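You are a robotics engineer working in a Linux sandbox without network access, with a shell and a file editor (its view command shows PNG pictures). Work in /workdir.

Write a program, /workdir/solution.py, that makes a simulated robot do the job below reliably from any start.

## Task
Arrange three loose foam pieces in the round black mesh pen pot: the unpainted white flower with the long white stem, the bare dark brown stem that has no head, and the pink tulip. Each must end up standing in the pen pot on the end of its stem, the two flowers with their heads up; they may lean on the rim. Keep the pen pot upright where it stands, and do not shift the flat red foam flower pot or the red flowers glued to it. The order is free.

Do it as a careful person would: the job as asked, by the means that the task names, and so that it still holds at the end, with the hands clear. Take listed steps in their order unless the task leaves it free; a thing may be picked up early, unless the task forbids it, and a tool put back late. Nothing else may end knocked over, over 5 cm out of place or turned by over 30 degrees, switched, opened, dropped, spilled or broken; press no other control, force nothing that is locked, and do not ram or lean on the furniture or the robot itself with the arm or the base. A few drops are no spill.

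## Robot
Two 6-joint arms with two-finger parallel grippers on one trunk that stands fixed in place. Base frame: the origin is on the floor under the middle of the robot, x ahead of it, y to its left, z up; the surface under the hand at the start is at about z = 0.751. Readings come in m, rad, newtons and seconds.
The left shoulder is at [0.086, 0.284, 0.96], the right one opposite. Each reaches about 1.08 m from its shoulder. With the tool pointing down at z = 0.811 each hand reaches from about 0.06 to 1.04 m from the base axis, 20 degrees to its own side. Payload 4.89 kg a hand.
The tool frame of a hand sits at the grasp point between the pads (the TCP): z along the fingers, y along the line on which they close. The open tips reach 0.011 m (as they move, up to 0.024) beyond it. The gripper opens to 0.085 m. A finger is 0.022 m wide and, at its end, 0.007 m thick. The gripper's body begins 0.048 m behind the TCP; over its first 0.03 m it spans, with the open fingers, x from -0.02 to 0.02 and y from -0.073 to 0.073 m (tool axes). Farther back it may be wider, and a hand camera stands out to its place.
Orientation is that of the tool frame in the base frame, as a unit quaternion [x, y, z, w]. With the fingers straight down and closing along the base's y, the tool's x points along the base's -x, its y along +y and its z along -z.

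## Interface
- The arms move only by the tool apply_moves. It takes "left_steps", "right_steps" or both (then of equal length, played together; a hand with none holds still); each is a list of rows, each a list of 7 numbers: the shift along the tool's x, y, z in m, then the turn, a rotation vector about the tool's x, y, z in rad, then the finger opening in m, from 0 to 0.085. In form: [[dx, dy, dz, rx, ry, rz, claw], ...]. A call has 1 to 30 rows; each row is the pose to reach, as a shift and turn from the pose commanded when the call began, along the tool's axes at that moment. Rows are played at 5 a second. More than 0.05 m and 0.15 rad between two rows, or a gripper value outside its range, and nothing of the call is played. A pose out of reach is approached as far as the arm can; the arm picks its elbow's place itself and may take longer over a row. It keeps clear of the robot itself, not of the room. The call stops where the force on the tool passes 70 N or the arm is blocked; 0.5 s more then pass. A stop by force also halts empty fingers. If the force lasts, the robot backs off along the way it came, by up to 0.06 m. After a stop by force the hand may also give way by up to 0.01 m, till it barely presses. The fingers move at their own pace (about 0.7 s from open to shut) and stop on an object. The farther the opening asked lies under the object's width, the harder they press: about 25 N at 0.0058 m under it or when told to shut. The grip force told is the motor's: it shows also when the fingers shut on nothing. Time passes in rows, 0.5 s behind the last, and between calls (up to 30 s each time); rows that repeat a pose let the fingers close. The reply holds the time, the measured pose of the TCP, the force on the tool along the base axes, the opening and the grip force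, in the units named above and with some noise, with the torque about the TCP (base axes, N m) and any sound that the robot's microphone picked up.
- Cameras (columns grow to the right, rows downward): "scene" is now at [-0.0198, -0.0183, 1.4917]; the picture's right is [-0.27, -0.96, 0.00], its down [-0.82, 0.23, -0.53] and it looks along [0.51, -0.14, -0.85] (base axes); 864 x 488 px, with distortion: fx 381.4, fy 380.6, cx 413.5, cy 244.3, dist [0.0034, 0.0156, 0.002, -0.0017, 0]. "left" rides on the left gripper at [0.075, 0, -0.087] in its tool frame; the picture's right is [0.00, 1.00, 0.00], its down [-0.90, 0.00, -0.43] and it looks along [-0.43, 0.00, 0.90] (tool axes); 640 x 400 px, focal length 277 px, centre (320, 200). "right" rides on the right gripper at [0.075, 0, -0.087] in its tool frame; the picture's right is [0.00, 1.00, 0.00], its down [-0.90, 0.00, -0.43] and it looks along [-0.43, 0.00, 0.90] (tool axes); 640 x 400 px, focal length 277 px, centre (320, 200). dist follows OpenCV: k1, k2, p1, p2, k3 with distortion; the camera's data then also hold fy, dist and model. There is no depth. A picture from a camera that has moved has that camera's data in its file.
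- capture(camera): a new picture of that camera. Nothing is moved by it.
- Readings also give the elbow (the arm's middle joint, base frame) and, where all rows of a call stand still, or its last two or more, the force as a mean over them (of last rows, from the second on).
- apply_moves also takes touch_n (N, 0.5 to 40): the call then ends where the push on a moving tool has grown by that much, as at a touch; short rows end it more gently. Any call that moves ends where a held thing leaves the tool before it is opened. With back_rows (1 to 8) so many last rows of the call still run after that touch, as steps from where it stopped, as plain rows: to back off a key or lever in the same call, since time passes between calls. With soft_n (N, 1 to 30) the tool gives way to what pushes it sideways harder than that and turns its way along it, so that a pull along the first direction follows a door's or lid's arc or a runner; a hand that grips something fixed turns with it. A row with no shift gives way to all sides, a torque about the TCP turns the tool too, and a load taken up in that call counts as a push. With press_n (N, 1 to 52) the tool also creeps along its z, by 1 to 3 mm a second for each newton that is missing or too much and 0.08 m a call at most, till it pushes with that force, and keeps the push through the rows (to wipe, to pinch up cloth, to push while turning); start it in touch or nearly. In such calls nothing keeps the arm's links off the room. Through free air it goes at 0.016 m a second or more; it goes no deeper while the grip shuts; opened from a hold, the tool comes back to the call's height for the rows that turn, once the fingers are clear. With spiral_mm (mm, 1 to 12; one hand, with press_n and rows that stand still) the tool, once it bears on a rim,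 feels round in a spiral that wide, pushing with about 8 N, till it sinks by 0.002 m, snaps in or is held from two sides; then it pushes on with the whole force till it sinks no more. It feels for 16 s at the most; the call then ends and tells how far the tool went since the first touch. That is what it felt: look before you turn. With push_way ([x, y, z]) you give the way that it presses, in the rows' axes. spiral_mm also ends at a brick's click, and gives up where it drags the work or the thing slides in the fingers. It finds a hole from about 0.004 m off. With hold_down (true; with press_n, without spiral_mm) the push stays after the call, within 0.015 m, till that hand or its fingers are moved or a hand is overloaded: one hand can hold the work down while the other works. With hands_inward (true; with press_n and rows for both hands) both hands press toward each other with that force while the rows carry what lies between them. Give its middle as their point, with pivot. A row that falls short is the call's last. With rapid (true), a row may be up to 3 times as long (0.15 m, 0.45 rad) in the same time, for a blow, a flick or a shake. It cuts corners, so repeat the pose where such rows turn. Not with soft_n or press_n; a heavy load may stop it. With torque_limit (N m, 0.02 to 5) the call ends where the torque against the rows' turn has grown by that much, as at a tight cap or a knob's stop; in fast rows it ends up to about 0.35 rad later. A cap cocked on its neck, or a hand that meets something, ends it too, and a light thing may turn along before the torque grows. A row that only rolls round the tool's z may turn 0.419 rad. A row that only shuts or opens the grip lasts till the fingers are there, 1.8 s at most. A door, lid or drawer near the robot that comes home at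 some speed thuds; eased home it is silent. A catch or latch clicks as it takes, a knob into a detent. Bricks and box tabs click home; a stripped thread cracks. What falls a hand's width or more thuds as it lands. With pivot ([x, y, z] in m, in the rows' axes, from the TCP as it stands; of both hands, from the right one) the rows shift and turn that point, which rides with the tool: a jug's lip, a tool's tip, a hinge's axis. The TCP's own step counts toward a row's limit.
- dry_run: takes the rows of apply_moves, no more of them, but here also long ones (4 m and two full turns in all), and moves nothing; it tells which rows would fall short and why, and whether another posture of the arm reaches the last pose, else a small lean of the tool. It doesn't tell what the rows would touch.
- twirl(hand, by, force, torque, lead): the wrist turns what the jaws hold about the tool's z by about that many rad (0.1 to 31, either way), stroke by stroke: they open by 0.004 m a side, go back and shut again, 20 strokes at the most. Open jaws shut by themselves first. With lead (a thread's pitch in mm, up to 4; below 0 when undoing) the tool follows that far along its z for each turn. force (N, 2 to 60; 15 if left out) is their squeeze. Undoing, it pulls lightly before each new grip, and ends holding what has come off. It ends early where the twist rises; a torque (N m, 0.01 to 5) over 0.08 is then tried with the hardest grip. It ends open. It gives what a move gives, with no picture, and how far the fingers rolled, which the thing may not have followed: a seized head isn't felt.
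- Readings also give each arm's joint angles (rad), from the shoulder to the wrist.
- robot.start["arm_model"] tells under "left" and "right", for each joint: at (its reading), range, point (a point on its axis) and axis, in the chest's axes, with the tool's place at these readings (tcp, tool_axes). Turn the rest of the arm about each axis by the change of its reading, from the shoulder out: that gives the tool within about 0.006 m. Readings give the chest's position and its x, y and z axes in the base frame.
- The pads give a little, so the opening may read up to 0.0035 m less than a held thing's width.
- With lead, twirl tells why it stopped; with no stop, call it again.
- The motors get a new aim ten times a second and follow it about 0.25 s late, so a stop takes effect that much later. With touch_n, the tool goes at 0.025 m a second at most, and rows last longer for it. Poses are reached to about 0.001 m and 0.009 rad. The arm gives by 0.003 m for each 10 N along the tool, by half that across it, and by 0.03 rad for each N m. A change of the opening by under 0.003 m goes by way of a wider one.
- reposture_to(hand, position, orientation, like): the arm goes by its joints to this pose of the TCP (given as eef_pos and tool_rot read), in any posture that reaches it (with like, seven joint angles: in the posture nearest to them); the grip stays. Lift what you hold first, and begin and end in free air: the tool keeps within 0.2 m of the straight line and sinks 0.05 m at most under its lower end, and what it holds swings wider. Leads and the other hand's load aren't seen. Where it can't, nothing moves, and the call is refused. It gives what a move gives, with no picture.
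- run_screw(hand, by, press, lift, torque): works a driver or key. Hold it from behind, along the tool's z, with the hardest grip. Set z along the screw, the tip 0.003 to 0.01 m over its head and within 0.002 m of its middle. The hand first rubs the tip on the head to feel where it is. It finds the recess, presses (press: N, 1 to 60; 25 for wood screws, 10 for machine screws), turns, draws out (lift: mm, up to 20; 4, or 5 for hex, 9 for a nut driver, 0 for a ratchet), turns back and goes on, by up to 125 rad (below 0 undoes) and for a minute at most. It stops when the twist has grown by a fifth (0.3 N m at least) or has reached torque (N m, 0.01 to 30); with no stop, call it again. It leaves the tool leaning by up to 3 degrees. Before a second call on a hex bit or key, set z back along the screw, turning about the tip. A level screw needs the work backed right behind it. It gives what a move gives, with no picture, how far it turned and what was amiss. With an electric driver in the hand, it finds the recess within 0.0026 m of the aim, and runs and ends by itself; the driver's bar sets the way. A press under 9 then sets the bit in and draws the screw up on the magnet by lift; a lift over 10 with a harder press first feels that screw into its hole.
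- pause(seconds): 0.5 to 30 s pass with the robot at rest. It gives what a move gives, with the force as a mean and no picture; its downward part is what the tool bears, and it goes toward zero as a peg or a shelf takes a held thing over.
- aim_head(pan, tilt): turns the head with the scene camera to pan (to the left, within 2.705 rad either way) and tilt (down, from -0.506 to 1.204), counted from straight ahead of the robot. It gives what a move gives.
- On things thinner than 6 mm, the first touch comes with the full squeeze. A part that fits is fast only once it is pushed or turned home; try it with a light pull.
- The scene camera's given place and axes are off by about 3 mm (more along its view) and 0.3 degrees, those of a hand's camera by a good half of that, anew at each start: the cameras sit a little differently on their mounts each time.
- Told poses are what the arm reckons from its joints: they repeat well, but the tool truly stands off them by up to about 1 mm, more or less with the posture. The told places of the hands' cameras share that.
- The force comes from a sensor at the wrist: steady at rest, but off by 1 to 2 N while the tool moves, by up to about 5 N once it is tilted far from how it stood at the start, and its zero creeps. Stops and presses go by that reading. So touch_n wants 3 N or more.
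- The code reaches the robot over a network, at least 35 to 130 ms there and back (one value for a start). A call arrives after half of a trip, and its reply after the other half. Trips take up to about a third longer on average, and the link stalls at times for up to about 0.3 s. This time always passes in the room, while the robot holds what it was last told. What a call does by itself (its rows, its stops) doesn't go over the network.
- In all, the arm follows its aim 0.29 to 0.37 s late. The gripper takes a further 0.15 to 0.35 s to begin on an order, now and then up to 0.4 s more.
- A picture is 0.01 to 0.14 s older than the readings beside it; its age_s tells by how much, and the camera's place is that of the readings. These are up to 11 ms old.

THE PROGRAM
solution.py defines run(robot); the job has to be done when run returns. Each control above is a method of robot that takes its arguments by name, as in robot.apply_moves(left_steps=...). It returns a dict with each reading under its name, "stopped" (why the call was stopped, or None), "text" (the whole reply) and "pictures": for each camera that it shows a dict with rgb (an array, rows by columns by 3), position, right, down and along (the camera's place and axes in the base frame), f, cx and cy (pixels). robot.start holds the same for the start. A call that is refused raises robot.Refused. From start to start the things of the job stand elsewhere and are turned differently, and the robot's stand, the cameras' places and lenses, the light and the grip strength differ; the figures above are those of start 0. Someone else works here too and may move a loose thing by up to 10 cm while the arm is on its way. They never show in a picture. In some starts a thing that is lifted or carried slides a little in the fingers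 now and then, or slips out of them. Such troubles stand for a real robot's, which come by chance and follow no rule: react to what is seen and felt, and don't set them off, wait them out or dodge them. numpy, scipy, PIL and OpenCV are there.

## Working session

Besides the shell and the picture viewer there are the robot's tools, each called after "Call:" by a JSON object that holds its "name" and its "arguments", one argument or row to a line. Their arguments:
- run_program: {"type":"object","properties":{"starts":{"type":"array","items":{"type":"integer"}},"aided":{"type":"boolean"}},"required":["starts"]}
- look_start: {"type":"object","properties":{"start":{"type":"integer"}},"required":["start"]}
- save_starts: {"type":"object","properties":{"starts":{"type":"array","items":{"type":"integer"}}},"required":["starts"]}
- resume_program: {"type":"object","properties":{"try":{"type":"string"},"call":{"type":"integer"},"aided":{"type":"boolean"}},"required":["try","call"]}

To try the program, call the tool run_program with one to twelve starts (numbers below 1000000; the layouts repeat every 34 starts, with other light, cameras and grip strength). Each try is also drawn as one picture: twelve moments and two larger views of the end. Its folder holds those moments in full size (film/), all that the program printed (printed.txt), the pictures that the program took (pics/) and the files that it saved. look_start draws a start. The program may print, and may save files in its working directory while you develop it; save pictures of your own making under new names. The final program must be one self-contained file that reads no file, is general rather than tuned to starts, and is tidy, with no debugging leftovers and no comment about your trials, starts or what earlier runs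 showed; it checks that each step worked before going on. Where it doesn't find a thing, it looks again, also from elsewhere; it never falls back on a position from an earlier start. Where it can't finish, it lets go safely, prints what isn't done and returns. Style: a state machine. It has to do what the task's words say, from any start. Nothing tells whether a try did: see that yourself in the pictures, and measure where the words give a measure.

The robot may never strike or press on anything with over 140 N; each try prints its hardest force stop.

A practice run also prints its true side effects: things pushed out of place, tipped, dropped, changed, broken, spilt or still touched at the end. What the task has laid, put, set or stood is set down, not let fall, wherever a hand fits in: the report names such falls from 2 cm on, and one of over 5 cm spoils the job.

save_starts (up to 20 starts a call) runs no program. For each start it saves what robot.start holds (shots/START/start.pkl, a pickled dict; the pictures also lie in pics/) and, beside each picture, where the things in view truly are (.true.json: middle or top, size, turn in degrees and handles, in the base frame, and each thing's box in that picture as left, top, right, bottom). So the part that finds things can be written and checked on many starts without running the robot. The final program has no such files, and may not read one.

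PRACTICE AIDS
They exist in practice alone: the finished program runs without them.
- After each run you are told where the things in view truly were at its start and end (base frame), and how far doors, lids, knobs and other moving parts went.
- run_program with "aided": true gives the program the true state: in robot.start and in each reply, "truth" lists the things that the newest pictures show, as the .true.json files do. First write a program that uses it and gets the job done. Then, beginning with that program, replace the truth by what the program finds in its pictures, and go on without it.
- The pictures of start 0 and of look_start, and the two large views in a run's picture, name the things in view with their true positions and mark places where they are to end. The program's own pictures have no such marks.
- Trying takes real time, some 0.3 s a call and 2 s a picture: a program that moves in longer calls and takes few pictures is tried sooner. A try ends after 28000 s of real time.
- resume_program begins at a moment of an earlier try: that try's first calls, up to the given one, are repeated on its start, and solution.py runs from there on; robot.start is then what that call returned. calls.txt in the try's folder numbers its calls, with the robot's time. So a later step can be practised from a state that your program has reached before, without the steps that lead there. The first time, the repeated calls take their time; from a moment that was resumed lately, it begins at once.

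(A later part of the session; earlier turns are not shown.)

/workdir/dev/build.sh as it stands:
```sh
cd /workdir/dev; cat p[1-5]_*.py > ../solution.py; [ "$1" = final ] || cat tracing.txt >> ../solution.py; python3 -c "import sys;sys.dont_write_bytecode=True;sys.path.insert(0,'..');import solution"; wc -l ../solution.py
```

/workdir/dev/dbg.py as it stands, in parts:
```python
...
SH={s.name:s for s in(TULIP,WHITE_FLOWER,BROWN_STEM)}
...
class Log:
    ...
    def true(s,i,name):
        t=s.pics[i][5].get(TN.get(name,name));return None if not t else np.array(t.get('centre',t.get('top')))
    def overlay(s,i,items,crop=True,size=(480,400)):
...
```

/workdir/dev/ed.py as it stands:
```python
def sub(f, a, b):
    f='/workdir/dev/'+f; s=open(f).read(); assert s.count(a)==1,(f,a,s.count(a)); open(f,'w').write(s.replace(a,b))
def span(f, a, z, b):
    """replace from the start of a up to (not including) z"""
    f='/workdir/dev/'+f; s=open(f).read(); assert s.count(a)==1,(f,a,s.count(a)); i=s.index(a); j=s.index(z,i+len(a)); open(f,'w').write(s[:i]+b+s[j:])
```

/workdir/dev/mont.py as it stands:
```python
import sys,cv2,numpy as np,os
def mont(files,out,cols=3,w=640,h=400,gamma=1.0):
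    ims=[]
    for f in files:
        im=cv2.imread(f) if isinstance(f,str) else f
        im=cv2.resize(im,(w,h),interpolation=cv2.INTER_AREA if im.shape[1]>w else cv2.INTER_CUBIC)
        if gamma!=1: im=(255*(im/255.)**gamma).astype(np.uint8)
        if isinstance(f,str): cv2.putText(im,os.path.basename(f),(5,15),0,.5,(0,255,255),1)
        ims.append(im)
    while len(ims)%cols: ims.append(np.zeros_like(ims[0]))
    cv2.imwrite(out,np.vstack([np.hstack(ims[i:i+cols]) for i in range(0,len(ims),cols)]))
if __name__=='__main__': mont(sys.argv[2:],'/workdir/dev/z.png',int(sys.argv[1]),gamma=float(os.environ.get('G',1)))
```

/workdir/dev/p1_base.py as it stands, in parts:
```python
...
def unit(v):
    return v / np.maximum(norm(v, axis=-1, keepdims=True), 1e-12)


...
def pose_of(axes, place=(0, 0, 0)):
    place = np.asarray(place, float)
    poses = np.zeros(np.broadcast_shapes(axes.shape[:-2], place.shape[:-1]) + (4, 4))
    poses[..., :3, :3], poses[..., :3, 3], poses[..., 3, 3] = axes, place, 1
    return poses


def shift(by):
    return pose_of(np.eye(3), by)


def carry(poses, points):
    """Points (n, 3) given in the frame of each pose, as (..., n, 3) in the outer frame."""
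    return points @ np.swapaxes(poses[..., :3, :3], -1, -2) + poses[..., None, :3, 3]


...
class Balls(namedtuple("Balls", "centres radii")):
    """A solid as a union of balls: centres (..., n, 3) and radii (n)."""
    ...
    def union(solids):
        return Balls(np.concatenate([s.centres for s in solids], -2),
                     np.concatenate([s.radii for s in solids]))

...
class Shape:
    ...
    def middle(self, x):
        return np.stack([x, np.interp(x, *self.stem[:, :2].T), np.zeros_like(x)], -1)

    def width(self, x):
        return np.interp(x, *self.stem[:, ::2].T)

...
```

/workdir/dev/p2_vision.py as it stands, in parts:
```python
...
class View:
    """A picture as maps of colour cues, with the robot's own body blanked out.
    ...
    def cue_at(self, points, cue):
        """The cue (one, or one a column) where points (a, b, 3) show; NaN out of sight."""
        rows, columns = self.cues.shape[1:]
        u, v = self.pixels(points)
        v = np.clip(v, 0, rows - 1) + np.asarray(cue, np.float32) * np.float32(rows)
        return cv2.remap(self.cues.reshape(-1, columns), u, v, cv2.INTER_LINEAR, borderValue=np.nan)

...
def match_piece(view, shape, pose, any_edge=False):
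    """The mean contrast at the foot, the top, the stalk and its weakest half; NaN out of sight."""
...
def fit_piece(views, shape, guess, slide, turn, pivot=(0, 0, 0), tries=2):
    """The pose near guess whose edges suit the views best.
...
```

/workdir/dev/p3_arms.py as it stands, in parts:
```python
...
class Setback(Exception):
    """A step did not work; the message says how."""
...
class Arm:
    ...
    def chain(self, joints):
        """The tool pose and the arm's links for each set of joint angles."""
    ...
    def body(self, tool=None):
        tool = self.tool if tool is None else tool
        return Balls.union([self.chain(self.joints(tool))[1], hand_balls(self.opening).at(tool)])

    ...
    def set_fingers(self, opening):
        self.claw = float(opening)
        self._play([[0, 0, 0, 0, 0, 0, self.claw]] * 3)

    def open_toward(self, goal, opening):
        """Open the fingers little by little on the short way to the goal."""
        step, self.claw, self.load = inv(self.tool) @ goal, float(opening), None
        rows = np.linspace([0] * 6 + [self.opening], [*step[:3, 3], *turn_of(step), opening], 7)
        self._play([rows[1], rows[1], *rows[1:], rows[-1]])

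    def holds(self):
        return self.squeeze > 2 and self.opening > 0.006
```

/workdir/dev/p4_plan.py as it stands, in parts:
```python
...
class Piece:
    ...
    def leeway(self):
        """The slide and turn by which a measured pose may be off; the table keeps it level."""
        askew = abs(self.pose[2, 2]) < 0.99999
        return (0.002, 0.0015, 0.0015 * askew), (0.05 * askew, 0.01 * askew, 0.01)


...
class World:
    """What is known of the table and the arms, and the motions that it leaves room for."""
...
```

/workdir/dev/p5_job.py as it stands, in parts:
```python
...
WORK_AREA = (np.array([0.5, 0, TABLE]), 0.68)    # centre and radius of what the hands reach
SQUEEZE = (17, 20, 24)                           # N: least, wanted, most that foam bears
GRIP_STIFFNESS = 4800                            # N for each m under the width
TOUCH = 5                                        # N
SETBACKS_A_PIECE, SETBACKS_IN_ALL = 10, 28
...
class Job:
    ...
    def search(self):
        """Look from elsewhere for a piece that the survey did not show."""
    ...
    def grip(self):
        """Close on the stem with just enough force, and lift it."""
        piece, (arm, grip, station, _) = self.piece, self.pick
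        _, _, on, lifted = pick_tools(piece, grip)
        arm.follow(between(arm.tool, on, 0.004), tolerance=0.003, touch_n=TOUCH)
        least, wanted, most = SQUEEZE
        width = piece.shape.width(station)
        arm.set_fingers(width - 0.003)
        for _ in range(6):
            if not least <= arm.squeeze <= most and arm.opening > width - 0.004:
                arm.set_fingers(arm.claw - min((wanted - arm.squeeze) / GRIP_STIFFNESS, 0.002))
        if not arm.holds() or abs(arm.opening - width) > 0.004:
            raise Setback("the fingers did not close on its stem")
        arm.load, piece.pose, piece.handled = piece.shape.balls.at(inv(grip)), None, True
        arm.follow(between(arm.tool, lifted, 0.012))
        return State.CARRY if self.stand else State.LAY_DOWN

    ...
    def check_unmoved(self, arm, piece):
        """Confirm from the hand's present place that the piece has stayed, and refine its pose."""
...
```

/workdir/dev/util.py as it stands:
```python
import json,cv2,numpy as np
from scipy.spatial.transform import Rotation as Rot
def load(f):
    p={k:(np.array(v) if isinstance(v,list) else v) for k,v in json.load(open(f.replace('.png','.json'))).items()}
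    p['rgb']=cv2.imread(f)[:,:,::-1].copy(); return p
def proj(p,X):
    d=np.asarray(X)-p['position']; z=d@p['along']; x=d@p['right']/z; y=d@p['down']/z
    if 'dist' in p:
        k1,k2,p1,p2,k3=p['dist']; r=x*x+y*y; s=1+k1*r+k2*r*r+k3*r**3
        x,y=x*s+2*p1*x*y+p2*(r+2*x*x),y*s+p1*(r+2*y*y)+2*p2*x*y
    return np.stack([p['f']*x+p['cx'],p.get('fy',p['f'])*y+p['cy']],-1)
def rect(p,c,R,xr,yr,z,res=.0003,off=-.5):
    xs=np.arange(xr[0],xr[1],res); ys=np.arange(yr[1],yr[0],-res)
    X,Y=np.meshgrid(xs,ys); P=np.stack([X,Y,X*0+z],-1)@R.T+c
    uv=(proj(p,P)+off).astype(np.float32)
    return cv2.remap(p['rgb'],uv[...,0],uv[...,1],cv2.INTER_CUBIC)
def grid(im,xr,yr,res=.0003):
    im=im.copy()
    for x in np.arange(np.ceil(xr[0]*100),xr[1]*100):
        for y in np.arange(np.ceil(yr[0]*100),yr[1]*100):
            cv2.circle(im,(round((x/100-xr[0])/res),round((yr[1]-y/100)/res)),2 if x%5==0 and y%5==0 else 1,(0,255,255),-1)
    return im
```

```bash
cd /workdir/dev; cat > e.py <<'EOF'
from ed import *
span('p5_job.py','SQUEEZE = (17','TOUCH = 5','')
span('p5_job.py','        least, wanted, most = SQUEEZE','        arm.load, piece.pose, piece.handled','        arm.pinch(piece.shape.width(station))\n')
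sub('p3_arms.py','''MAST = ''','''SQUEEZE = 17             # N; foam does not bear the gripper's full force
GRIP_STIFFNESS = 5500    # N for each m that the opening asked lies under the width, at most
MOST_UNDER = 0.0048      # a little farther under the width, the full force sets in
MAST = ''')
sub('p3_arms.py','''    def open_toward(''','''    def pinch(self, width):
        """Close lightly on something of about this width, then bring the squeeze up."""
        self.set_fingers(width - 0.002)
        for _ in range(3):
            claw = max(self.claw - (SQUEEZE - self.squeeze) / GRIP_STIFFNESS, self.opening - MOST_UNDER)
            if abs(claw - self.claw) > 0.0005 and abs(self.opening - width) < 0.004:
                self.set_fingers(claw)
        if not self.holds() or abs(self.opening - width) > 0.004:
            raise Setback("the fingers did not close on its stem")

    def open_toward(''')
EOF
python3 e.py; bash build.sh; cat >> dbg.py <<'EOF'
import re
class PLog(Log):
    "views rebuilt from pics/ and trace.txt"
    def __init__(s,d):
        s.d=D=f'/workdir/runs/{d}';ids=[int(l.split()[0]) for l in open(D+'/calls.txt') if 'capture' in l]
        fs=[f for f in sorted(glob.glob(D+'/pics/*.png')) if '/000_' not in f];assert len(fs)==len(ids),(len(fs),len(ids));s.f=dict(zip(ids,fs));s.q=[];s.ev=[]
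        class R: start=pickle.load(open('/workdir/shots/0/start.pkl','rb'))
        s.w=World(R);num=lambda t:np.array([float(x) for x in t.replace(',',' ').split()])
        for l in open(D+'/trace.txt'):
            if l.startswith("{'scene'"): s.me=eval(l,{'array':np.array})
            m=re.match(r' +#(\d+) (\w) .* o (\S+) .* q \[(.*?)\]',l)
            if m: s.q.append((int(m[1]),m[2],float(m[3]),num(m[4])[[0,1,3,4,5,6]]))
            m=re.match(r' +(\w+) \[(.*?)\] (\w+ \w+) .*at \[(.*?)\] ax \[(.*?)\] n \[(.*?)\]',l)
            if m:
                x=unit(num(m[5]));y=unit(np.cross(num(m[6]),x));s.ev.append((m[1],[int(i) for i in num(m[2])],m[3],None,None,pose_of(np.c_[x,y,np.cross(x,y)],num(m[4]))))
    def pic(s,i):
        p=json.load(open(s.f[i][:-3]+'json'));p['rgb']=cv2.imread(s.f[i])[...,::-1];return p
    def view(s,i):
        B=[]
        for a in s.w.arms:
            q=[e for e in s.q if e[0]<i and e[1]==a.side[0]][-1];a.opening=q[2];B.append(a.body(a.chain(q[3])[0]))
        v=View(s.pic(i),s.me[s.f[i].split('_')[-1][:-4]],Balls.union(B));v.id=i;return v
EOF
cat > t22.py <<'EOF'
from dbg import *
w=PLog('009_start30').w;l,r=w.arms
l.opening=.0445
A=l.body(l.chain(np.array([-0.171,-0.405,1.639,1.229,1.541,-0.131]))[0]);B=r.body(r.chain(np.array([0.894,0.618,1.141,1.676,1.892,0.548]))[0])
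G=norm(A.centres[:,None]-B.centres,axis=-1)-A.radii[:,None]-B.radii
for k in np.argsort(G.ravel())[:8]: i,j=np.unravel_index(k,G.shape);print(i,j,G[i,j].round(3),end='; ')
print(l.body(l.rest).gap(B))
EOF
python3 t22.py; f(){ grep -vE '^ +#|find_pot_near|^== (recover|check|inspect|approach|survey)' ../runs/009_start$1/trace.txt | sed -E 's/ +/ /g; s/0\./\./g; s/ n \[[^]]*\]//' | cut -c1-190; }; f 8 | awk '/== release/{n++} n>=2' | head -42; echo; f 21 | awk '/== release/{n++} n>=3' | head -26
```

```text
1558 ../solution.py
34 20 0.001; 36 20 0.003; 22 20 0.007; 24 20 0.008; 26 20 0.01; 28 20 0.011; 30 20 0.012; 32 20 0.014; -0.009361273944377899
== release t=188.6 cpu=47
== verify t=193.6 cpu=47
 find_standing [80, 82] pink tulip .46 at [.392 .073 .898] ax [ .57 -.05 .82] ERR [-7.8 15.4 7.1] [[nan, .32, .65, .48], [nan, .32, .68, .48]] foot [-37. 8. 17.] 16.8s
 find_standing [80, 82] brown stem .52 at [.343 .074 .855] ax [ .62 -.05 .78] ERR [-7.5 6. 7. ] [[nan, .45, .53, .35], [nan, .0, .67, .28]] foot [-37. 23. 19.] 4.0s
 find_standing [85, 87] brown stem .65 at [.341 .074 .857] ax [ .63 -.01 .77] ERR [-9.1 6.5 9.2] [[nan, .66, .71, .23], [nan, .0, .57, .22]] foot [-39. 18. 22.] 1.8s
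 find_standing [91, 93] brown stem .62 at [.339 .074 .856] ax [ .62 -.02 .78] ERR [-11. 6.2 7.8] [[nan, .35, .55, .37], [nan, .69, .57, .2]] foot [-41. 19. 2.] 2.3s
!! VERIFY (brown stem): it is not seen standing in the pot
!! APPROACH (brown stem): it lies where neither hand can take it
 find_lying [95] white flower .76 at [ .343 -.27 .755] ax [-.69 -.72 -. ] ERR [1.1 2.1 . ] [[.9, .64, .96, .95]] 1.3s
 find_lying [95] brown stem .31 at [.218 .072 .782] ax [ .01 1. -.03] ERR [-131.6 4.1 -65.6] [[.54, .42, .36, .27]] 3.6s
 find_lying [95] brown stem .33 at [.214 .032 .792] ax [-.02 1. .01] ERR [-136.4 -35.7 -55.9] [[.48, .54, .34, .26]] 13.4s
 find_lying [97, 99] brown stem .06 at [.308 .066 .785] ax [ 1. -.02 .07] ERR [-41.8 -2.1 -63.4] [[.0, .32, .07, .01], [.83, nan, .25, .1]] 6.1s
!! INSPECT (brown stem): a closer look does not show it there
 find_lying [101] white flower .76 at [ .343 -.27 .755] ax [-.69 -.72 -. ] ERR [1.2 2. . ] [[.9, .63, .96, .95]] 1.2s
 find_lying [101] brown stem .31 at [ .237 -.08 .755] ax [-.09 1. . ] ERR [-112.9 -148.1 -93. ] [[.42, .6, .4, .23]] 12.5s
== search t=284.2 cpu=111
 find_lying [102] brown stem .36 at [ .212 -.077 .795] ax [-. 1. -.02] ERR [-137.5 -144.8 -53.2] [[.45, .71, .41, .34]] 12.8s
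 find_lying [104] brown stem .15 at [ .439 -.688 .795] ax [ .17 -.98 .03] ERR [ 88.9 -756.3 -53.2] [[.11, .78, .42, .25]] 4.8s
 find_lying [106] brown stem .21 at [ .437 -.698 .813] ax [ .04 -.99 -.1 ] ERR [ 87.4 -766. -35.3] [[.67, .16, .51, .32]] 4.8s
 find_lying [108] brown stem .43 at [ .794 -.087 .755] ax [ .95 .3 -. ] ERR [ 443.8 -154.5 -93. ] [[.36, .72, .61, .51]] 5.5s
 find_lying [113, 115] brown stem .37 at [ .9 -.03 .819] ax [-.06 1. -.01] ERR [549.5 -98. -29.2] [[.51, .37, .77, .66], [nan, nan, .95, .9]] 5.6s
!! APPROACH (brown stem): it lies where neither hand can take it
 find_lying [117] white flower .74 at [ .343 -.27 .755] ax [-.69 -.72 . ] ERR [1.1 2. . ] [[.91, .61, .96, .95]] 1.3s
 find_lying [117] brown stem .51 at [.81 .006 .766] ax [-.97 .18 -.14] ERR [46.2 -61.8 -82.1] [[.67, .58, .6, .54]] 3.6s
 find_lying [119, 121] brown stem .36 at [.789 .008 .801] ax [-.99 .16 . ] ERR [438.7 -6.1 -47. ] [[.15, .08, .46, .41], [.73, .43, .53, .35]] 8.4s
 at [.789 .007 .801] ax [-.99 .15 -. ] ERR [439.4 -6.7 -46.9] [.23 .27 .47 .27]
 at [.788 .007 .799] ax [-.99 .16 . ] ERR [438.3 -61.5 -48.6] [ nan .4 .51 .38]
 plan right tilt .60 A0 st .06 score 23.7 way 0 lean at [.347 .038 .855]
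== grip t=405.6 cpu=161
!! GRIP (brown stem): the right arm stopped short (stopped in row 7 (right hand): the force on the tool changed by as much as was asked; the commanded pose now lies on the row's line, as far
 find_lying [135] white flower .74 at [ .343 -.27 .755] ax [-.69 -.72 -. ] ERR [ 1.2 2. -. ] [[.9, .61, .96, .95]] 1.3s
 find_lying [135] brown stem .50 at [.785 .005 .79 ] ax [-.98 .17 -.1 ] ERR [434.7 -62.8 -58.5] [[.73, .57, .58, .52]] 3.2s
 find_lying [137, 139] brown stem .31 at [.827 .048 .792] ax [-.93 .37 .02] ERR [476.7 -19.6 -55.9] [[.03, .63, .49, .36], [.32, .78, .53, .43]] 5.5s
!! INSPECT (brown stem): a closer look does not show it there
 find_lying [141] white flower .74 at [ .343 -.27 .755] ax [-.69 -.72 -. ] ERR [ 1.1 2.1 -. ] [[.9, .61, .96, .95]] 1.1s
 find_lying [141] brown stem .35 at [ .222 -.104 .768] ax [-. 1. -.] ERR [-128.4 -171.5 -8.4] [[.35, .54, .43, .4]] 12.4s
== search t=441.4 cpu=184
 find_lying [142] brown stem .31 at [.214 .122 .791] ax [ .01 1. -.05] ERR [-136.5 53.5 -57.2] [[.44, .41, .34, .29]] 13.1s
 find_lying [144] brown stem .16 at [ .544 -.506 .77 ] ax [-.14 -.99 -.02] ERR [ 193.6 -573.7 -78.2] [[.19, .56, .28, .17]] 6.1s
 find_lying [146] brown stem .24 at [ .531 -.367 .755] ax [-.02 -1. . ] ERR [ 181.1 -435.4 -93. ] [[.49, .2, .38, .28]] 6.3s
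 find_lying [148] brown stem .47 at [.836 .042 .755] ax [-.91 .42 . ] ERR [486.4 -25.9 -93. ] [[.88, .42, .62, .53]] 7.6s
 find_lying [153, 155] brown stem .35 at [ .801 -.094 .792] ax [.93 .35 .05] ERR [ 451.2 -162.1 -56.4] [[nan, .4, .53, .46], [.59, nan, .47, .35]] 7.7s

== release t=328.6 cpu=85
== verify t=333.6 cpu=85
 find_standing [136, 138] pink tulip .73 at [ .543 -.173 .893] ax [ .5 -.18 .85] ERR [-1.6 4.1 1.6] [[nan, .45, .49, .33], [nan, .91, .66, .42]] foot [-28. 1. 1.] 2.8s
 find_standing [136, 138] white flower .47 at [ .401 -.124 .9 ] ax [-.48 .12 .87] ERR [-1.9 -1.5 3.4] [[nan, .34, .49, .14], [nan, nan, .79, .55]] foot [27. 8. 1.] 11.5s
 find_standing [136, 138] brown stem .62 at [ .497 -.15 .848] ax [ .65 -.2 .73] ERR [-4.1 1.9 1.1] [[nan, .69, .43, .29], [nan, .88, .44, .27]] foot [-35. 2. 17.] 1.7s
 find_standing [141, 143] brown stem .63 at [ .485 -.141 .842] ax [ .49 -.25 .83] ERR [-15.7 11.1 -5.2] [[nan, .98, .65, .18], [nan, .0, .15, .0]] foot [-33. 35. .] 2.9s
 find_standing [147, 149] brown stem .62 at [ .5 -.145 .864] ax [ .58 -.17 .79] ERR [-.6 6.7 17.2] [[nan, .78, .39, .12], [nan, .07, .59, .35]] foot [-27. 21. 27.] 4.6s
!! VERIFY (brown stem): it is not seen standing in the pot
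!! APPROACH (brown stem): it lies where neither hand can take it
 find_lying [151] brown stem .33 at [ .553 -.01 .776] ax [-.01 -1. . ] ERR [ 52.2 142.1 -7.6] [[.53, .48, .44, .27]] 4.0s
 find_lying [151] brown stem .26 at [ .257 -.633 .755] ax [-.21 .98 -. ] ERR [-243.8 -481.1 -92. ] [[.44, .64, .27, .15]] 16.0s
== search t=391.3 cpu=129
 find_lying [152] brown stem .22 at [ .284 -.148 .755] ax [ .01 1. -. ] ERR [-217.4 4.1 -92. ] [[.39, .19, .32, .26]] 13.0s
 find_lying [154] brown stem .28 at [ .588 -.249 .766] ax [. 1. .02] ERR [ 86.5 -96.8 -81.4] [[.39, .28, .42, .33]] 5.5s
 find_lying [157] brown stem .33 at [ .6 -.033 .755] ax [-. 1. -.] ERR [ 98.8 118.5 -92. ] [[.26, .78, .53, .43]] 6.5s
 find_lying [159] brown stem .45 at [ .884 -.058 .772] ax [-.91 .41 .11] ERR [383. 94.1 -75.2] [[.45, .44, .64, .54]] 6.2s
 find_lying [164, 166] brown stem .31 at [ .876 -.056 .797] ax [-.92 .39 -.01] ERR [374.9 95.9 -5.2] [[.37, .39, .55, .39], [.0, .6, .41, .31]] 6.5s
!! INSPECT (brown stem): a closer look does not show it there
 find_lying [169] brown stem .26 at [ .26 -.126 .802] ax [ .02 1. -. ] ERR [-24.9 26. -45.3] [[.38, .3, .31, .27]] 15.8s
== search t=49.4 cpu=184
 find_lying [170] brown stem .21 at [ .244 -.087 .798] ax [ .06 -1. .03] ERR [-256.6 64.7 -48.9] [[.52, .21, .32, .24]] 15.4s
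 find_lying [172] brown stem .28 at [ .596 -.306 .755] ax [-.05 1. . ] ERR [ 95.2 -153.7 -92. ] [[.24, .54, .43, .31]] 7.1s
 find_lying [175] brown stem .31 at [ .575 -.269 .801] ax [ .01 1. -.02] ERR [ 74.1 -117.1 -46.1] [[.36, .32, .42, .36]] 7.1s
 find_lying [177] brown stem .51 at [ .883 -.183 .774] ax [ .96 .29 -.04] ERR [381.8 -3.7 -72.7] [[.52, .74, .67, .6]] 6.7s
 find_lying [185, 187] brown stem .19 at [ .863 -.19 .789] ax [ .95 .3 -.01] ERR [361.7 -38.2 -58.2] [[.36, .69, .28, .19], [.21, .12, .26, .12]] 8.4s
!! INSPECT (brown stem): a closer look does not show it there
```

```bash
cd /workdir/dev; cat > f.sh <<'EOF'
grep -vE '^ +#|find_pot_near|^== (recover|check|inspect|approach|survey|carry|aim|lower|find|prep)|^\{' /workdir/runs/$1/trace.txt | sed -E 's/ +/ /g; s/([^0-9])0\.([0-9])/\1.\2/g; s/ n \[[^]]* (-?)[.0-9]+ ?\]/ n\1/; s/find_//' | cut -c1-175
EOF
bash f.sh 009_start17 | grep -vE "lying.*(pink|white)" | head -13; echo;  bash f.sh 009_start24 | grep -vE "lying.*(pink|white)" | sed -n 10,28p; echo; bash f.sh 009_start16 | grep -E "lying.*pink" | tail -8; echo;  bash f.sh 009_start3 | grep -E -B2 "been moved"; bash f.sh 009_start21 | grep -E "lying.*brown|^ at|!!" | head -8
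```

```text
 lying [10] brown stem .48 at [.41 .253 .793] ax [ .99 -.15 0. ] n ERR [-16.7 -21.8 37.5] [[.65, .84, .59, .42]] 4.7s
 lying [12, 14] brown stem .31 at [.424 .27 .755] ax [ .99 -.15 0. ] n ERR [-3. -4.7 -1. ] [[.66, .0, .41, .32], [.76, .29, .65, .53]] 3.5s
!! INSPECT (brown stem): a closer look does not show it there
 lying [16] brown stem .32 at [.438 .267 .755] ax [ .99 -.15 0. ] n ERR [11. -7.8 -1. ] [[.43, .76, .56, .42]] 5.0s
== search t=45.9 cpu=31
 lying [17] brown stem .33 at [.417 .258 .781] ax [ .99 -.16 .04] n ERR [ -9.7 -17. 24.8] [[.53, .82, .58, .43]] 13.1s
 lying [19] brown stem .06 at [ .456 -.642 .797] ax [.03 1. .04] n ERR [ 29. -917. 41.1] [[.43, .08, .29, .04]] 5.8s
 lying [22] brown stem .32 at [ .527 -.161 .755] ax [ 0. -1. 0.] n ERR [ 99.8 -436.4 -1. ] [[.47, .27, .47, .37]] 6.2s
 lying [24] brown stem .51 at [ .844 -.09 .781] ax [ .97 .22 -.09] n ERR [ 416.9 -364.6 24.7] [[.57, .93, .65, .55]] 5.9s
 lying [30, 32] brown stem .16 at [ .789 -.066 .79 ] ax [-.92 -.39 .03] n ERR [ 362.2 -340.9 33.8] [[.73, .51, .24, .06], [.23, .37, .25, .09]] 2.5s
!! INSPECT (brown stem): a closer look does not show it there
 lying [34] brown stem .32 at [.438 .267 .755] ax [ .99 -.15 0. ] n ERR [11.2 -7.8 -1. ] [[.4, .71, .57, .46]] 4.1s
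== search t=124.5 cpu=72

 at [.584 .36 .759] ax [-.23 -.97 0. ] n ERR [-5.7 -1.2 3.5] [.74 .46 .54 .51]
 at [.585 .361 .758] ax [-.23 -.97 0. ] n ERR [-5.1 -.5 2.9] [.72 nan .64 .61]
 plan left tilt .60 A0 st -.06 score 26.5 way 10 lean at [.613 .155 .848]
== grip t=127.2 cpu=53
!! GRIP (brown stem): it slipped out of the fingers
 lying [54] brown stem .28 at [ .433 -.103 .755] ax [-0. 1. -0.] n ERR [-145. -464.8 -0. ] [[.41, .43, .25, .19]] 12.0s
 lying [56, 58] brown stem .05 at [ .426 -.175 .755] ax [-.05 1. 0. ] n ERR [-151.8 -536.8 0. ] [[.35, .08, .04, .01], [.0, .15, .17, .06]] 6.0s
!! INSPECT (brown stem): a closer look does not show it there
 lying [60] brown stem .37 at [.582 .364 .755] ax [ .08 -1. -0. ] n ERR [3.6 1.7 0. ] [[.53, .33, .45, .41]] 12.5s
== search t=180.9 cpu=89
 lying [61] brown stem .39 at [.569 .354 .771] ax [ .05 -1. .03] n ERR [-9.1 -7.6 15.5] [[.56, .43, .48, .43]] 12.2s
 lying [63] brown stem .44 at [ .743 -.443 .799] ax [.08 1. .01] n ERR [ 165.2 -804.6 44.5] [[.56, .75, .47, .41]] 5.9s
 lying [68, 70] brown stem .23 at [ .74 -.446 .788] ax [-.08 -1. .03] n ERR [ 161.6 -807.6 32.9] [[.17, .0, .36, .29], [.57, .39, .33, .17]] 5.7s
!! INSPECT (brown stem): a closer look does not show it there
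 lying [72] brown stem .26 at [ .411 -.338 .794] ax [-.01 1. -.02] n ERR [-167.5 -699.6 38.9] [[.41, .33, .31, .23]] 12.8s
== search t=245.6 cpu=130
 lying [73] brown stem .44 at [.582 .362 .755] ax [ .08 -1. 0. ] n ERR [ 3.9 .2 -0. ] [[.58, .46, .46, .42]] 13.0s
 lying [75, 77] brown stem .63 at [.574 .36 .755] ax [ .08 -1. 0. ] n ERR [-4.1 -1.7 0. ] [[.82, .78, .68, .62], [.74, .79, .53, .5]] 6.3s
 at [.574 .361 .755] ax [ .08 -1. 0. ] n ERR [-4.2 -1.5 0. ] [.8 .74 .57 .55]

 lying [59] pink tulip .64 at [.651 .006 .792] ax [-1. .03 .02] n ERR [ 3.2 1.9 -7. ] [[.65, .89, .7, .55]] 1.6s
 lying [109] pink tulip .65 at [.636 .055 .811] ax [-.98 .16 -.14] n ERR [ .9 1.4 -7.1] [[.31, .9, .69, .55]] 1.9s
 lying [111, 113] pink tulip .00 None 3.6s
 lying [115] pink tulip .49 at [.634 .059 .803] ax [-.99 .13 -.04] n ERR [ -.9 5.3 -15. ] [[.38, .93, .67, .55]] 5.4s
 lying [117, 119] pink tulip .17 at [.646 .07 .784] ax [-1. .04 .03] n ERR [ 10.7 16.4 -33.7] [[.36, .46, .13, .05], [.12, .8, .81, .61]] 3.0s
 lying [121] pink tulip .37 at [.634 .059 .803] ax [-.99 .13 -.04] n ERR [ -1. 5.3 -15.3] [[.32, .93, .67, .55]] 5.7s
 lying [122] pink tulip .42 at [ .534 -.054 .78 ] ax [-.09 .99 -.04] n ERR [-101.2 -107.9 -38.2] [[.43, .47, .57, .45]] 17.4s
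 lying [124, 126] pink tulip .55 at [.635 .054 .818] ax [-.97 .15 -.18] n ERR [-.5 -.3 -.5] [[.42, .88, .74, .38], [nan, .92, .8, .53]] 2.8s

 at [.748 .002 .799] ax [-1. .03 .02] n ERR [-.1 -1.9 .4] [.25 .91 .5 .31]
 plan right tilt .45 A0 st -.018 score 21.8 way 1 lean at [.507 .081 .918]
!! APPROACH (pink tulip): it has been moved
--
 at [.749 .002 .8 ] ax [-1. .03 .03] n ERR [ 1.2 -1.7 1.5] [.47 .89 .72 .35]
 plan right tilt .60 A0 st -.018 score 21.8 way 2 lean at [.51 .087 .917]
!! APPROACH (pink tulip): it has been moved
--
 at [.749 .002 .8 ] ax [-1. .03 .02] n ERR [ .7 -1.7 1. ] [.59 .9 .71 .26]
 plan right tilt .45 A0 st -.018 score 21.8 way 13 lean at [.512 .092 .918]
!! APPROACH (pink tulip): it has been moved
 lying [10] brown stem .63 at [.378 .133 .755] ax [ 1. -.06 -0. ] n ERR [ 1.3 -4. 0. ] [[.63, .69, .66, .62]] 4.7s
 lying [12, 14] brown stem .30 at [.378 .134 .755] ax [ 1. -.06 -0. ] n ERR [ .7 -2.9 0. ] [[.28, .56, .32, .23], [.38, .8, .72, .69]] 3.9s
!! INSPECT (brown stem): a closer look does not show it there
 lying [16] brown stem .48 at [.379 .133 .755] ax [ 1. -.06 -0. ] n ERR [ 2.3 -3.8 -0. ] [[.72, .66, .66, .63]] 4.5s
 lying [18, 20] brown stem .58 at [.376 .131 .755] ax [ 1. -.06 -0. ] n ERR [-.9 -5.7 0. ] [[.64, .73, .68, .64], [.27, .6, .55, .52]] 2.6s
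 at [.376 .131 .755] ax [ 1. -.05 -0. ] n ERR [-1.2 -5.5 0. ] [.34 .85 .58 .52]
 at [.376 .131 .755] ax [ 1. -.05 -0. ] n ERR [-75.2 10.5 0. ] [.34 .85 .58 .52]
!! APPROACH (brown stem): it has been moved
```

```bash
cd /workdir/dev; grep -B6 "been moved" ../runs/009_start3/trace.txt | grep -oE "#[0-9]+" | tr '\n' ' '; cat > t23.py <<'EOF'
from dbg import *
ims=[]
def ev(L,i,n): return [e[5] for e in L.ev if i in e[1] and e[2].startswith(n)][-1]
L=PLog('009_start17');ims+=[L.overlay(i,[(BROWN_STEM,ev(L,12,'b'))]) for i in(12,14)]
L=PLog('009_start21');ims+=[L.overlay(i,[(BROWN_STEM,ev(L,12,'b'))]) for i in(12,)]
L=PLog('009_start16');P=ev(L,124,'p');ims+=[L.overlay(i,[(TULIP,P)]) for i in(111,113,117)]
print([match_piece(L.view(i),TULIP,P) for i in (111,113,117,119)])
L=PLog('009_start3');T=open(L.d+'/trace.txt').read()
for m in re.finditer(r'#(\d+) [^\n]*\n== check_unmoved[^\n]*\n[^\n]*\n[^\n]*\n!! APP',T):
    i=int(m[1])+1;P=[e[5] for e in L.ev if e[1][-1]<i and len(e[1])==2 and e[2][0]=='p'][-1];ims.append(L.overlay(i,[(TULIP,P)],crop=False));print(match_piece(L.view(i),TULIP,P))
mont(ims,'z.png',3,480,400)
EOF
python3 t23.py
```

```text
#54 #55 #56 #67 #68 #69 #80 #81 #82 [array([0.348, 0.862, 0.228, 0.123]), array([0.643, 0.806, 0.669, 0.396]), array([0.173, 0.917, 0.203, 0.054]), array([0.42 , 0.821, 0.744, 0.407])]
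[0.006   nan 0.406 0.151]
[0.      nan 0.443 0.208]
[0.      nan 0.408 0.226]
```

View /workdir/dev/z.png

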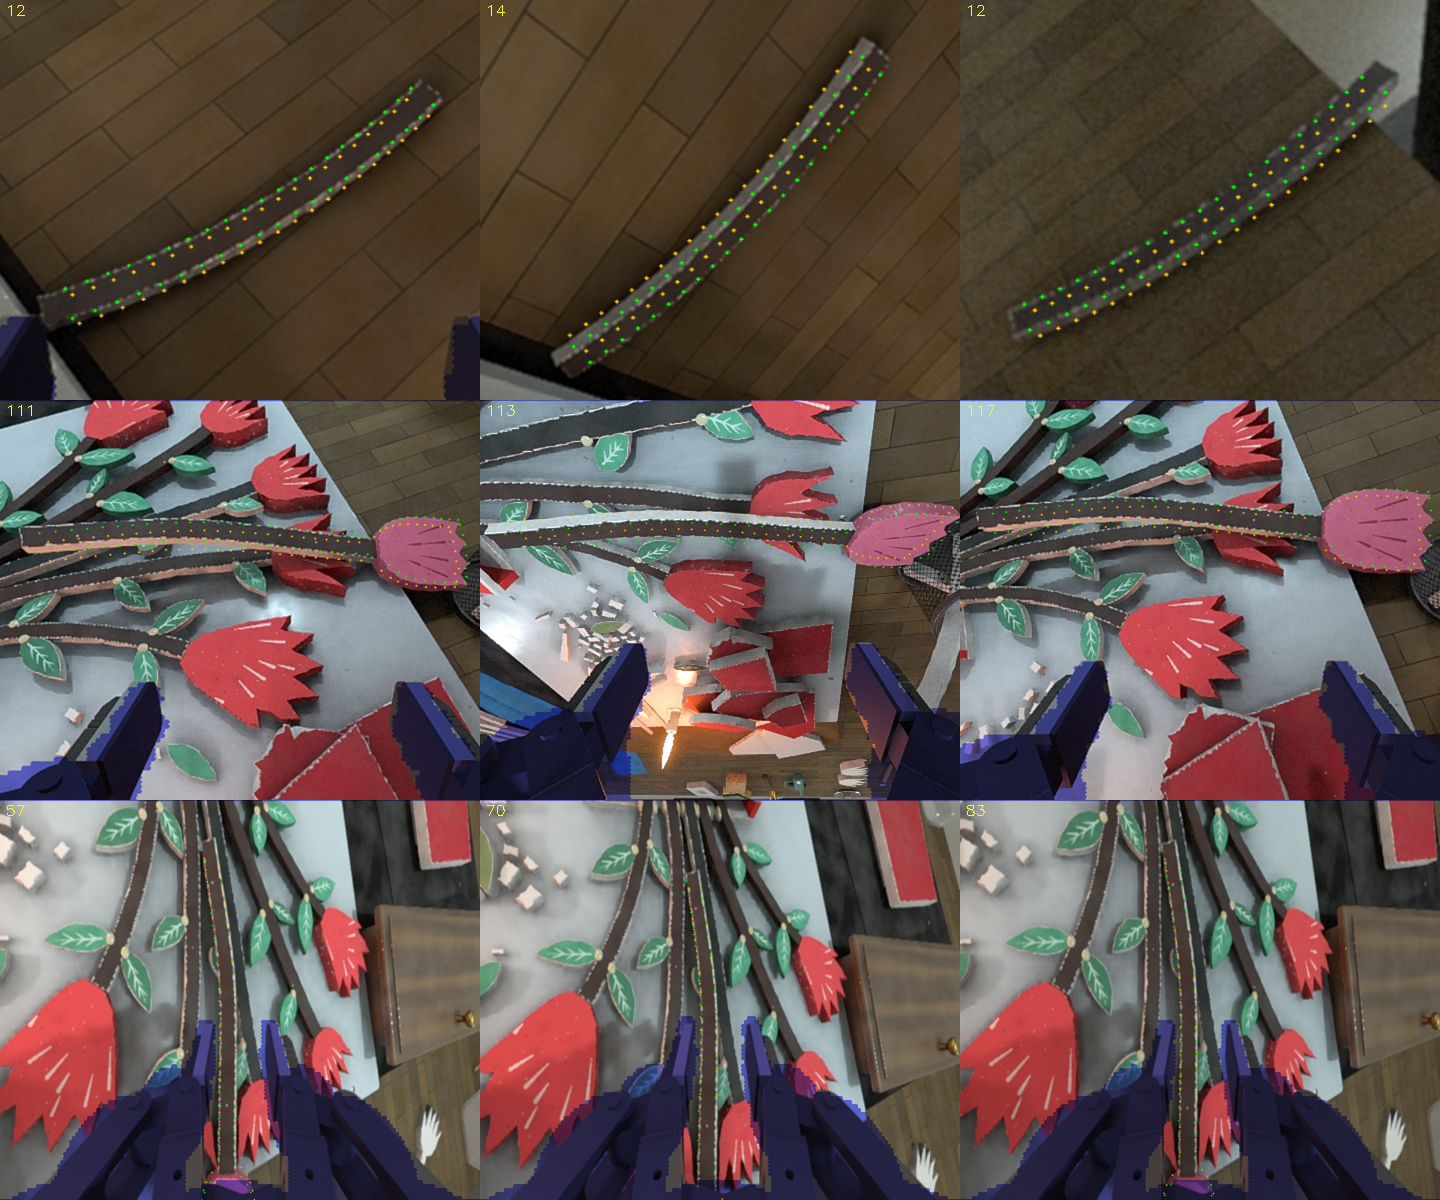

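```bash
cd /workdir/dev; python3 - <<'EOF'
from ed import *
sub('dbg.py',"                x=unit(num(m[5]))","""                e=re.search(r'ERR \\[(.*?)\\]',l)
                if e: s.T[int(num(m[2])[-1]),m[3]]=num(m[4])-num(e[1])/1000
                x=unit(num(m[5]))""")
sub('dbg.py',"s.q=[];s.ev=[]","s.q=[];s.ev=[];s.T={}")
open('dbg.py','a').write('''    def true(s,i,name): return s.T.get((i,name))
def getlog(d): return PLog(d) if d.startswith('009') else Log(d)
def alldirs(): return [d for d in sorted(os.listdir('/workdir/runs')) if os.path.exists(f'/workdir/runs/{d}/log.pkl') and d[:3]>='007']
''')
EOF
cat > t15.py <<'EOF'
from dbg import *
rows=[]
for d in alldirs():
    L=getlog(d)
    for e in L.ev:
        if e[0]!='find_lying' or e[5] is None: continue
        sh=SH[e[2]];tr=L.true(e[1][-1],e[2])
        if tr is None: continue
        V=[L.view(i) for i in e[1]];ray=unit(tr-V[0].eye)
        ok=norm(np.cross(e[5][:3,3]-tr,ray))<.015
        rows.append((e[2],len(V),ok,np.array([match_piece(v,sh,e[5]) for v in V]),np.array([match_piece(v,sh,e[5],True) for v in V]),d,e[1],e[5],tr))
pickle.dump(rows,open('rows.pkl','wb'))
EOF
cat > t24.py <<'EOF'
import pickle,numpy as np,warnings;warnings.simplefilter('ignore')
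R=pickle.load(open('rows.pkl','rb'))
print('S: foot top minend stalkmean weakmin | U: same')
f=lambda M:[*np.nanmax(M[:,:2],0),np.nanmax(M[:,:2],0).min(),np.nanmean(M[:,2]),np.nanmin(M[:,3])]
for n in ['pink tulip','white flower','brown stem']:
  for nv in(1,2):
    for ok in(True,False):
        A=np.array([f(r[3])+f(r[4]) for r in R if r[:3]==(n,nv,ok) and r[7][2,2]>0])
        if len(A): print(n[:5],nv,int(ok),f'{len(A):3}',*(' '.join(f'{x:2}' for x in (np.nanpercentile(A,p,0)*100).round().astype(int))+'  /' for p in((0,10,50) if ok else(50,90,100))))
EOF
time python3 t15.py; python3 t24.py
```

```text
S: foot top minend stalkmean weakmin | U: same
pink  1 1  70  0 50  0 35 22 12 78 12 51 42  / 26 59 26 52 34 40 84 40 71 56  / 45 83 45 61 42 65 90 65 75 60  /
pink  1 0   1 42 47 42 57 45 67 56 56 75 69  / 42 47 42 57 45 67 56 56 75 69  / 42 47 42 57 45 67 56 56 75 69  /
pink  2 1  27 43 76 43 49 21 51 84 51 66 37  / 48 84 48 57 24 59 87 59 68 41  / 60 90 60 59 28 70 92 70 73 48  /
pink  2 0   1 43 78 43 43  1 58 82 58 64 37  / 43 78 43 43  1 58 82 58 64 37  / 43 78 43 43  1 58 82 58 64 37  /
white 1 1  80 83 43 43 90 84 83 57 57 91 86  / 91 58 58 94 92 92 66 66 94 92  / 95 63 63 96 95 96 72 72 96 95  /
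white 1 0  58  8 27  8 54 23 44 51 37 65 39  / 59 31 27 66 37 87 57 53 70 54  / 74 35 30 75 62 89 69 58 82 71  /
white 2 1  23 60 44 44 79 64 76 62 62 82 64  / 76 54 54 87 69 83 63 63 88 73  / 88 63 63 89 81 93 69 69 90 83  /
white 2 0  25  3 25  3 47 10 23 41 23 54 23  / 49 46 19 59 24 55 53 42 64 41  / 89 50 29 75 54 89 63 48 79 59  /
brown 1 1  48 40 33 33 44 38 55 47 47 51 42  / 48 47 43 49 42 60 57 55 58 52  / 63 73 61 63 57 73 81 71 78 65  /
brown 1 0 106 36 39 28 40 28 51 56 44 56 46  / 66 67 52 60 52 87 85 72 71 63  / 86 97 68 70 66 94 97 90 81 77  /
brown 2 1  29 39 30 30 33 19 58 65 58 37 19  / 61 57 50 52 39 68 75 68 62 54  / 78 77 74 66 54 83 83 79 74 61  /
brown 2 0  28 31 29 20 26  1 47 57 45 40 13  / 60 62 40 48 33 72 81 66 64 49  / 82 76 51 57 38 90 91 83 70 61  /
real	0m14.963s
user	0m28.688s
sys	0m0.631s
```

```bash
cd /workdir/dev; cat > t25.py <<'EOF'
from dbg import *
import warnings;warnings.simplefilter('ignore')
R=pickle.load(open('rows.pkl','rb'));LL={}
def red(r):
    L=LL.setdefault(r[5],None) or getlog(r[5]);LL[r[5]]=L;sh=SH[r[0]];o=[];w=[]
    for i in r[6]:
        v=L.view(i);P=np.array([carry(r[7],sh.middle(x)+np.outer(np.linspace(-.02,.1,13),way)) for x,way,_ in sh.ends]);o.append((v.cue_at(P,ROSY)>1).sum(1))
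        w.append(np.nanmean(v.cue_at(carry(r[7]@shift(np.outer((-.025,.025),Y)),sh.spine),WOOD),1))
    return np.max(o,0),np.nanmean(w,0).round(1)
def rate(r):
    S,U=r[3],r[4];M=(S+U)/2;sh=SH[r[0]];st=np.nanmean(M[:,3])
    if sh.front==PALE or r[7][2,2]<0: st=st**2
    return np.nan_to_num(np.sqrt(st*(np.nanmax(S[:,1]) if len(sh.head) else np.nanmax(M[:,:2],0).min())))
for n in SH:
  for nv in(1,2):
    for ok in(True,False):
        A=sorted([r for r in R if r[:3]==(n,nv,ok)],key=lambda r:rate(r)*(1 if ok else -1))
        print(n[:5],nv,ok,np.array([rate(r) for r in A[:10]]).round(2))
        if n[0]=='b':
            for r in A[:3 if ok else 14 if nv==1 else 9]: print('     ',f'{rate(r):.2f}',r[5][1:3]+r[5][8:],r[6][0],r[7][:3,3].round(2),int(r[7][2,2]>0),round(norm(r[7][:3,3]-r[8])*1000),*red(r))
print(np.percentile([red(r)[1].mean() for r in R if r[0][0]=='b' and r[2]],(0,10,50)),max(red(r)[0].min() for r in R if r[0][0]=='b' and r[2]))
EOF
python3 t25.py
```

```text
pink  1 True [0.5  0.51 0.51 0.52 0.52 0.54 0.54 0.54 0.54 0.55]
pink  1 False [0.52 0.28]
pink  2 True [0.54 0.56 0.57 0.59 0.59 0.6  0.6  0.61 0.61 0.61]
pink  2 False [0.57 0.29 0.25]
white 1 True [0.64 0.64 0.64 0.65 0.65 0.65 0.66 0.7  0.7  0.7 ]
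white 1 False [0.39 0.39 0.35 0.27 0.25 0.25 0.24 0.24 0.21 0.21]
white 2 True [0.53 0.55 0.58 0.6  0.6  0.6  0.62 0.62 0.62 0.65]
white 2 False [0.32 0.31 0.24 0.23 0.2  0.18 0.18 0.17 0.16 0.16]
brown 1 True [0.42 0.44 0.44 0.46 0.46 0.51 0.55 0.56 0.57 0.57]
      0.42 09t24 60 [0.58 0.36 0.76] 1 4 [0 0] [1. 1.]
      0.44 09t24 32 [0.59 0.36 0.76] 1 5 [0 0] [1. 1.]
      0.44 09t24 73 [0.58 0.36 0.76] 1 4 [0 0] [1. 1.]
brown 1 False [0.72 0.66 0.66 0.63 0.62 0.62 0.61 0.59 0.59 0.59]
      0.72 09t21 260 [ 0.91 -0.18  0.76] 1 417 [0 8] [0. 0.]
      0.66 09t21 241 [ 0.8  -0.22  0.8 ] 1 306 [5 1] [0. 0.]
      0.66 09t21 215 [ 0.82 -0.09  0.8 ] 1 332 [8 5] [0. 0.]
      0.63 09t21 238 [ 0.91 -0.07  0.76] 1 425 [ 8 10] [0.  0.1]
      0.62 09t21 177 [ 0.88 -0.18  0.77] 1 390 [1 8] [0. 0.]
      0.62 09t17 24 [ 0.84 -0.09  0.78] 1 554 [0 8] [0.2 0.1]
      0.61 09t21 197 [ 0.8  -0.21  0.8 ] 1 306 [6 2] [0. 0.]
      0.59 09t8 135 [0.78 0.   0.79] 1 443 [8 6] [0. 0.]
      0.59 09t8 108 [ 0.79 -0.09  0.76] 1 479 [5 7] [0. 0.]
      0.59 09t8 117 [0.81 0.01 0.77] 1 472 [8 6] [0. 0.]
      0.58 09t21 231 [ 0.79 -0.08  0.78] 1 302 [0 9] [0. 0.]
      0.56 09t8 168 [ 0.86 -0.14  0.77] 1 557 [10  7] [0. 0.]
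      0.54 09t21 159 [ 0.88 -0.06  0.77] 1 401 [ 3 11] [0. 0.]
      0.54 09t8 175 [ 0.74 -0.1   0.76] 1 433 [8 2] [0. 0.]
brown 2 True [0.43 0.48 0.53 0.58 0.62 0.62 0.63 0.64 0.64 0.65]
      0.43 09t24 12 [0.59 0.36 0.76] 1 5 [0 0] [1. 1.]
      0.48 09t21 12 [0.38 0.13 0.76] 1 3 [0 0] [0.9 0.9]
      0.53 09t17 12 [0.42 0.27 0.76] 1 6 [0 5] [1. 1.]
brown 2 False [0.58 0.58 0.52 0.51 0.51 0.49 0.49 0.49 0.48 0.46]
      0.58 08t8 216 [ 0.38 -0.23  0.75] 0 775 [0 0] [0.9 0.8]
      0.58 08t11 335 [ 0.44 -0.26  0.75] 0 504 [0 0] [1.  0.8]
      0.52 09t8 119 [0.79 0.01 0.8 ] 1 445 [8 6] [0. 0.]
      0.51 09t21 217 [ 0.88 -0.06  0.79] 1 393 [11 10] [0. 0.]
      0.51 09t21 202 [ 0.79 -0.08  0.79] 1 299 [3 8] [0. 0.]
      0.49 08t11 250 [ 0.44 -0.26  0.75] 0 504 [0 0] [1. 1.]
      0.49 09t8 113 [ 0.9  -0.03  0.82] 0 559 [0 0] [0. 0.]
      0.49 08t11 293 [ 0.44 -0.26  0.75] 0 503 [0 0] [1. 1.]
      0.48 09t8 153 [ 0.8  -0.09  0.79] 1 483 [3 8] [0.1 0. ]
[0.25 0.95 1.  ] 0
```

```bash
cd /workdir/dev; cat > t26.py <<'EOF'
from dbg import *
import warnings;warnings.simplefilter('ignore')
rows={}
for d in alldirs():
    if d[:3]!='009':continue
    L=getlog(d);T=open(L.d+'/trace.txt').read()
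    for m in re.finditer(r'#(\d+) [^\n]*\n== check_unmoved[^\n]*\n +at \[(.*?)\] ax \[(.*?)\] n \[(.*?)\] ERR \[(.*?)\]',T):
        i=int(m[1])+1;e=[e for e in L.ev if e[1][-1]<i and len(e[1])==2][-1];sh=SH[e[2]];err=norm(np.array(m[5].split(),float))
        if err>200: continue
        V=[L.view(j) for j in e[1]];v=L.view(i);P=fit_piece(V+[v],sh,e[5],*Piece(sh,e[5]).leeway(),tries=1)
        f=lambda P:np.r_[match_piece(v,sh,P),match_piece(v,sh,P,True)]
        rows.setdefault((e[2],'moved' if err>15 else 'true'),[]).append(f(P))
        if err<15:
            for s in(-.05,.05): rows.setdefault((e[2],'axial'),[]).append(f(P@shift(s*X)))
for k,A in sorted(rows.items()):
    print(k[0][:5],k[1],len(A),*(' '.join(f'{x:2.0f}' for x in np.nanpercentile(A,p,0)*100)+' /' for p in((0,10,50) if k[1]=='true' else(50,90,100))))
EOF
python3 t26.py
```

```text
brown axial 64  2  5 27  7 39 23 39 21 / 36 35 33 19 56 65 44 29 / 64 68 43 38 78 86 48 45 /
brown moved 4  4  0  4  0  9 31 19 11 /  6 26  6  0 10 32 25 12 /  6 32  7  0 10 32 26 12 /
brown true 32 31 31 49 44 46 43 61 50 / 54 50 55 48 54 67 65 59 / 71 76 61 55 79 80 73 66 /
pink  axial 56  4  6 17  0 17 31 38 16 / 21 12 28  8 57 44 44 27 / 58 20 36 16 63 48 49 32 /
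pink  true 28  0 61 28 12  0 69 47 36 /  3 64 31 16 42 69 56 49 / 32 72 47 26 59 75 71 61 /
white axial 48  9  2 48 23 23 22 52 28 / 36  6 56 36 52 39 60 40 / 93 14 59 43 95 41 62 47 /
white true 24 66 31 63 58 68 52 64 60 / 69 59 80 68 70 68 83 72 / 91 80 93 88 91 84 95 93 /
```

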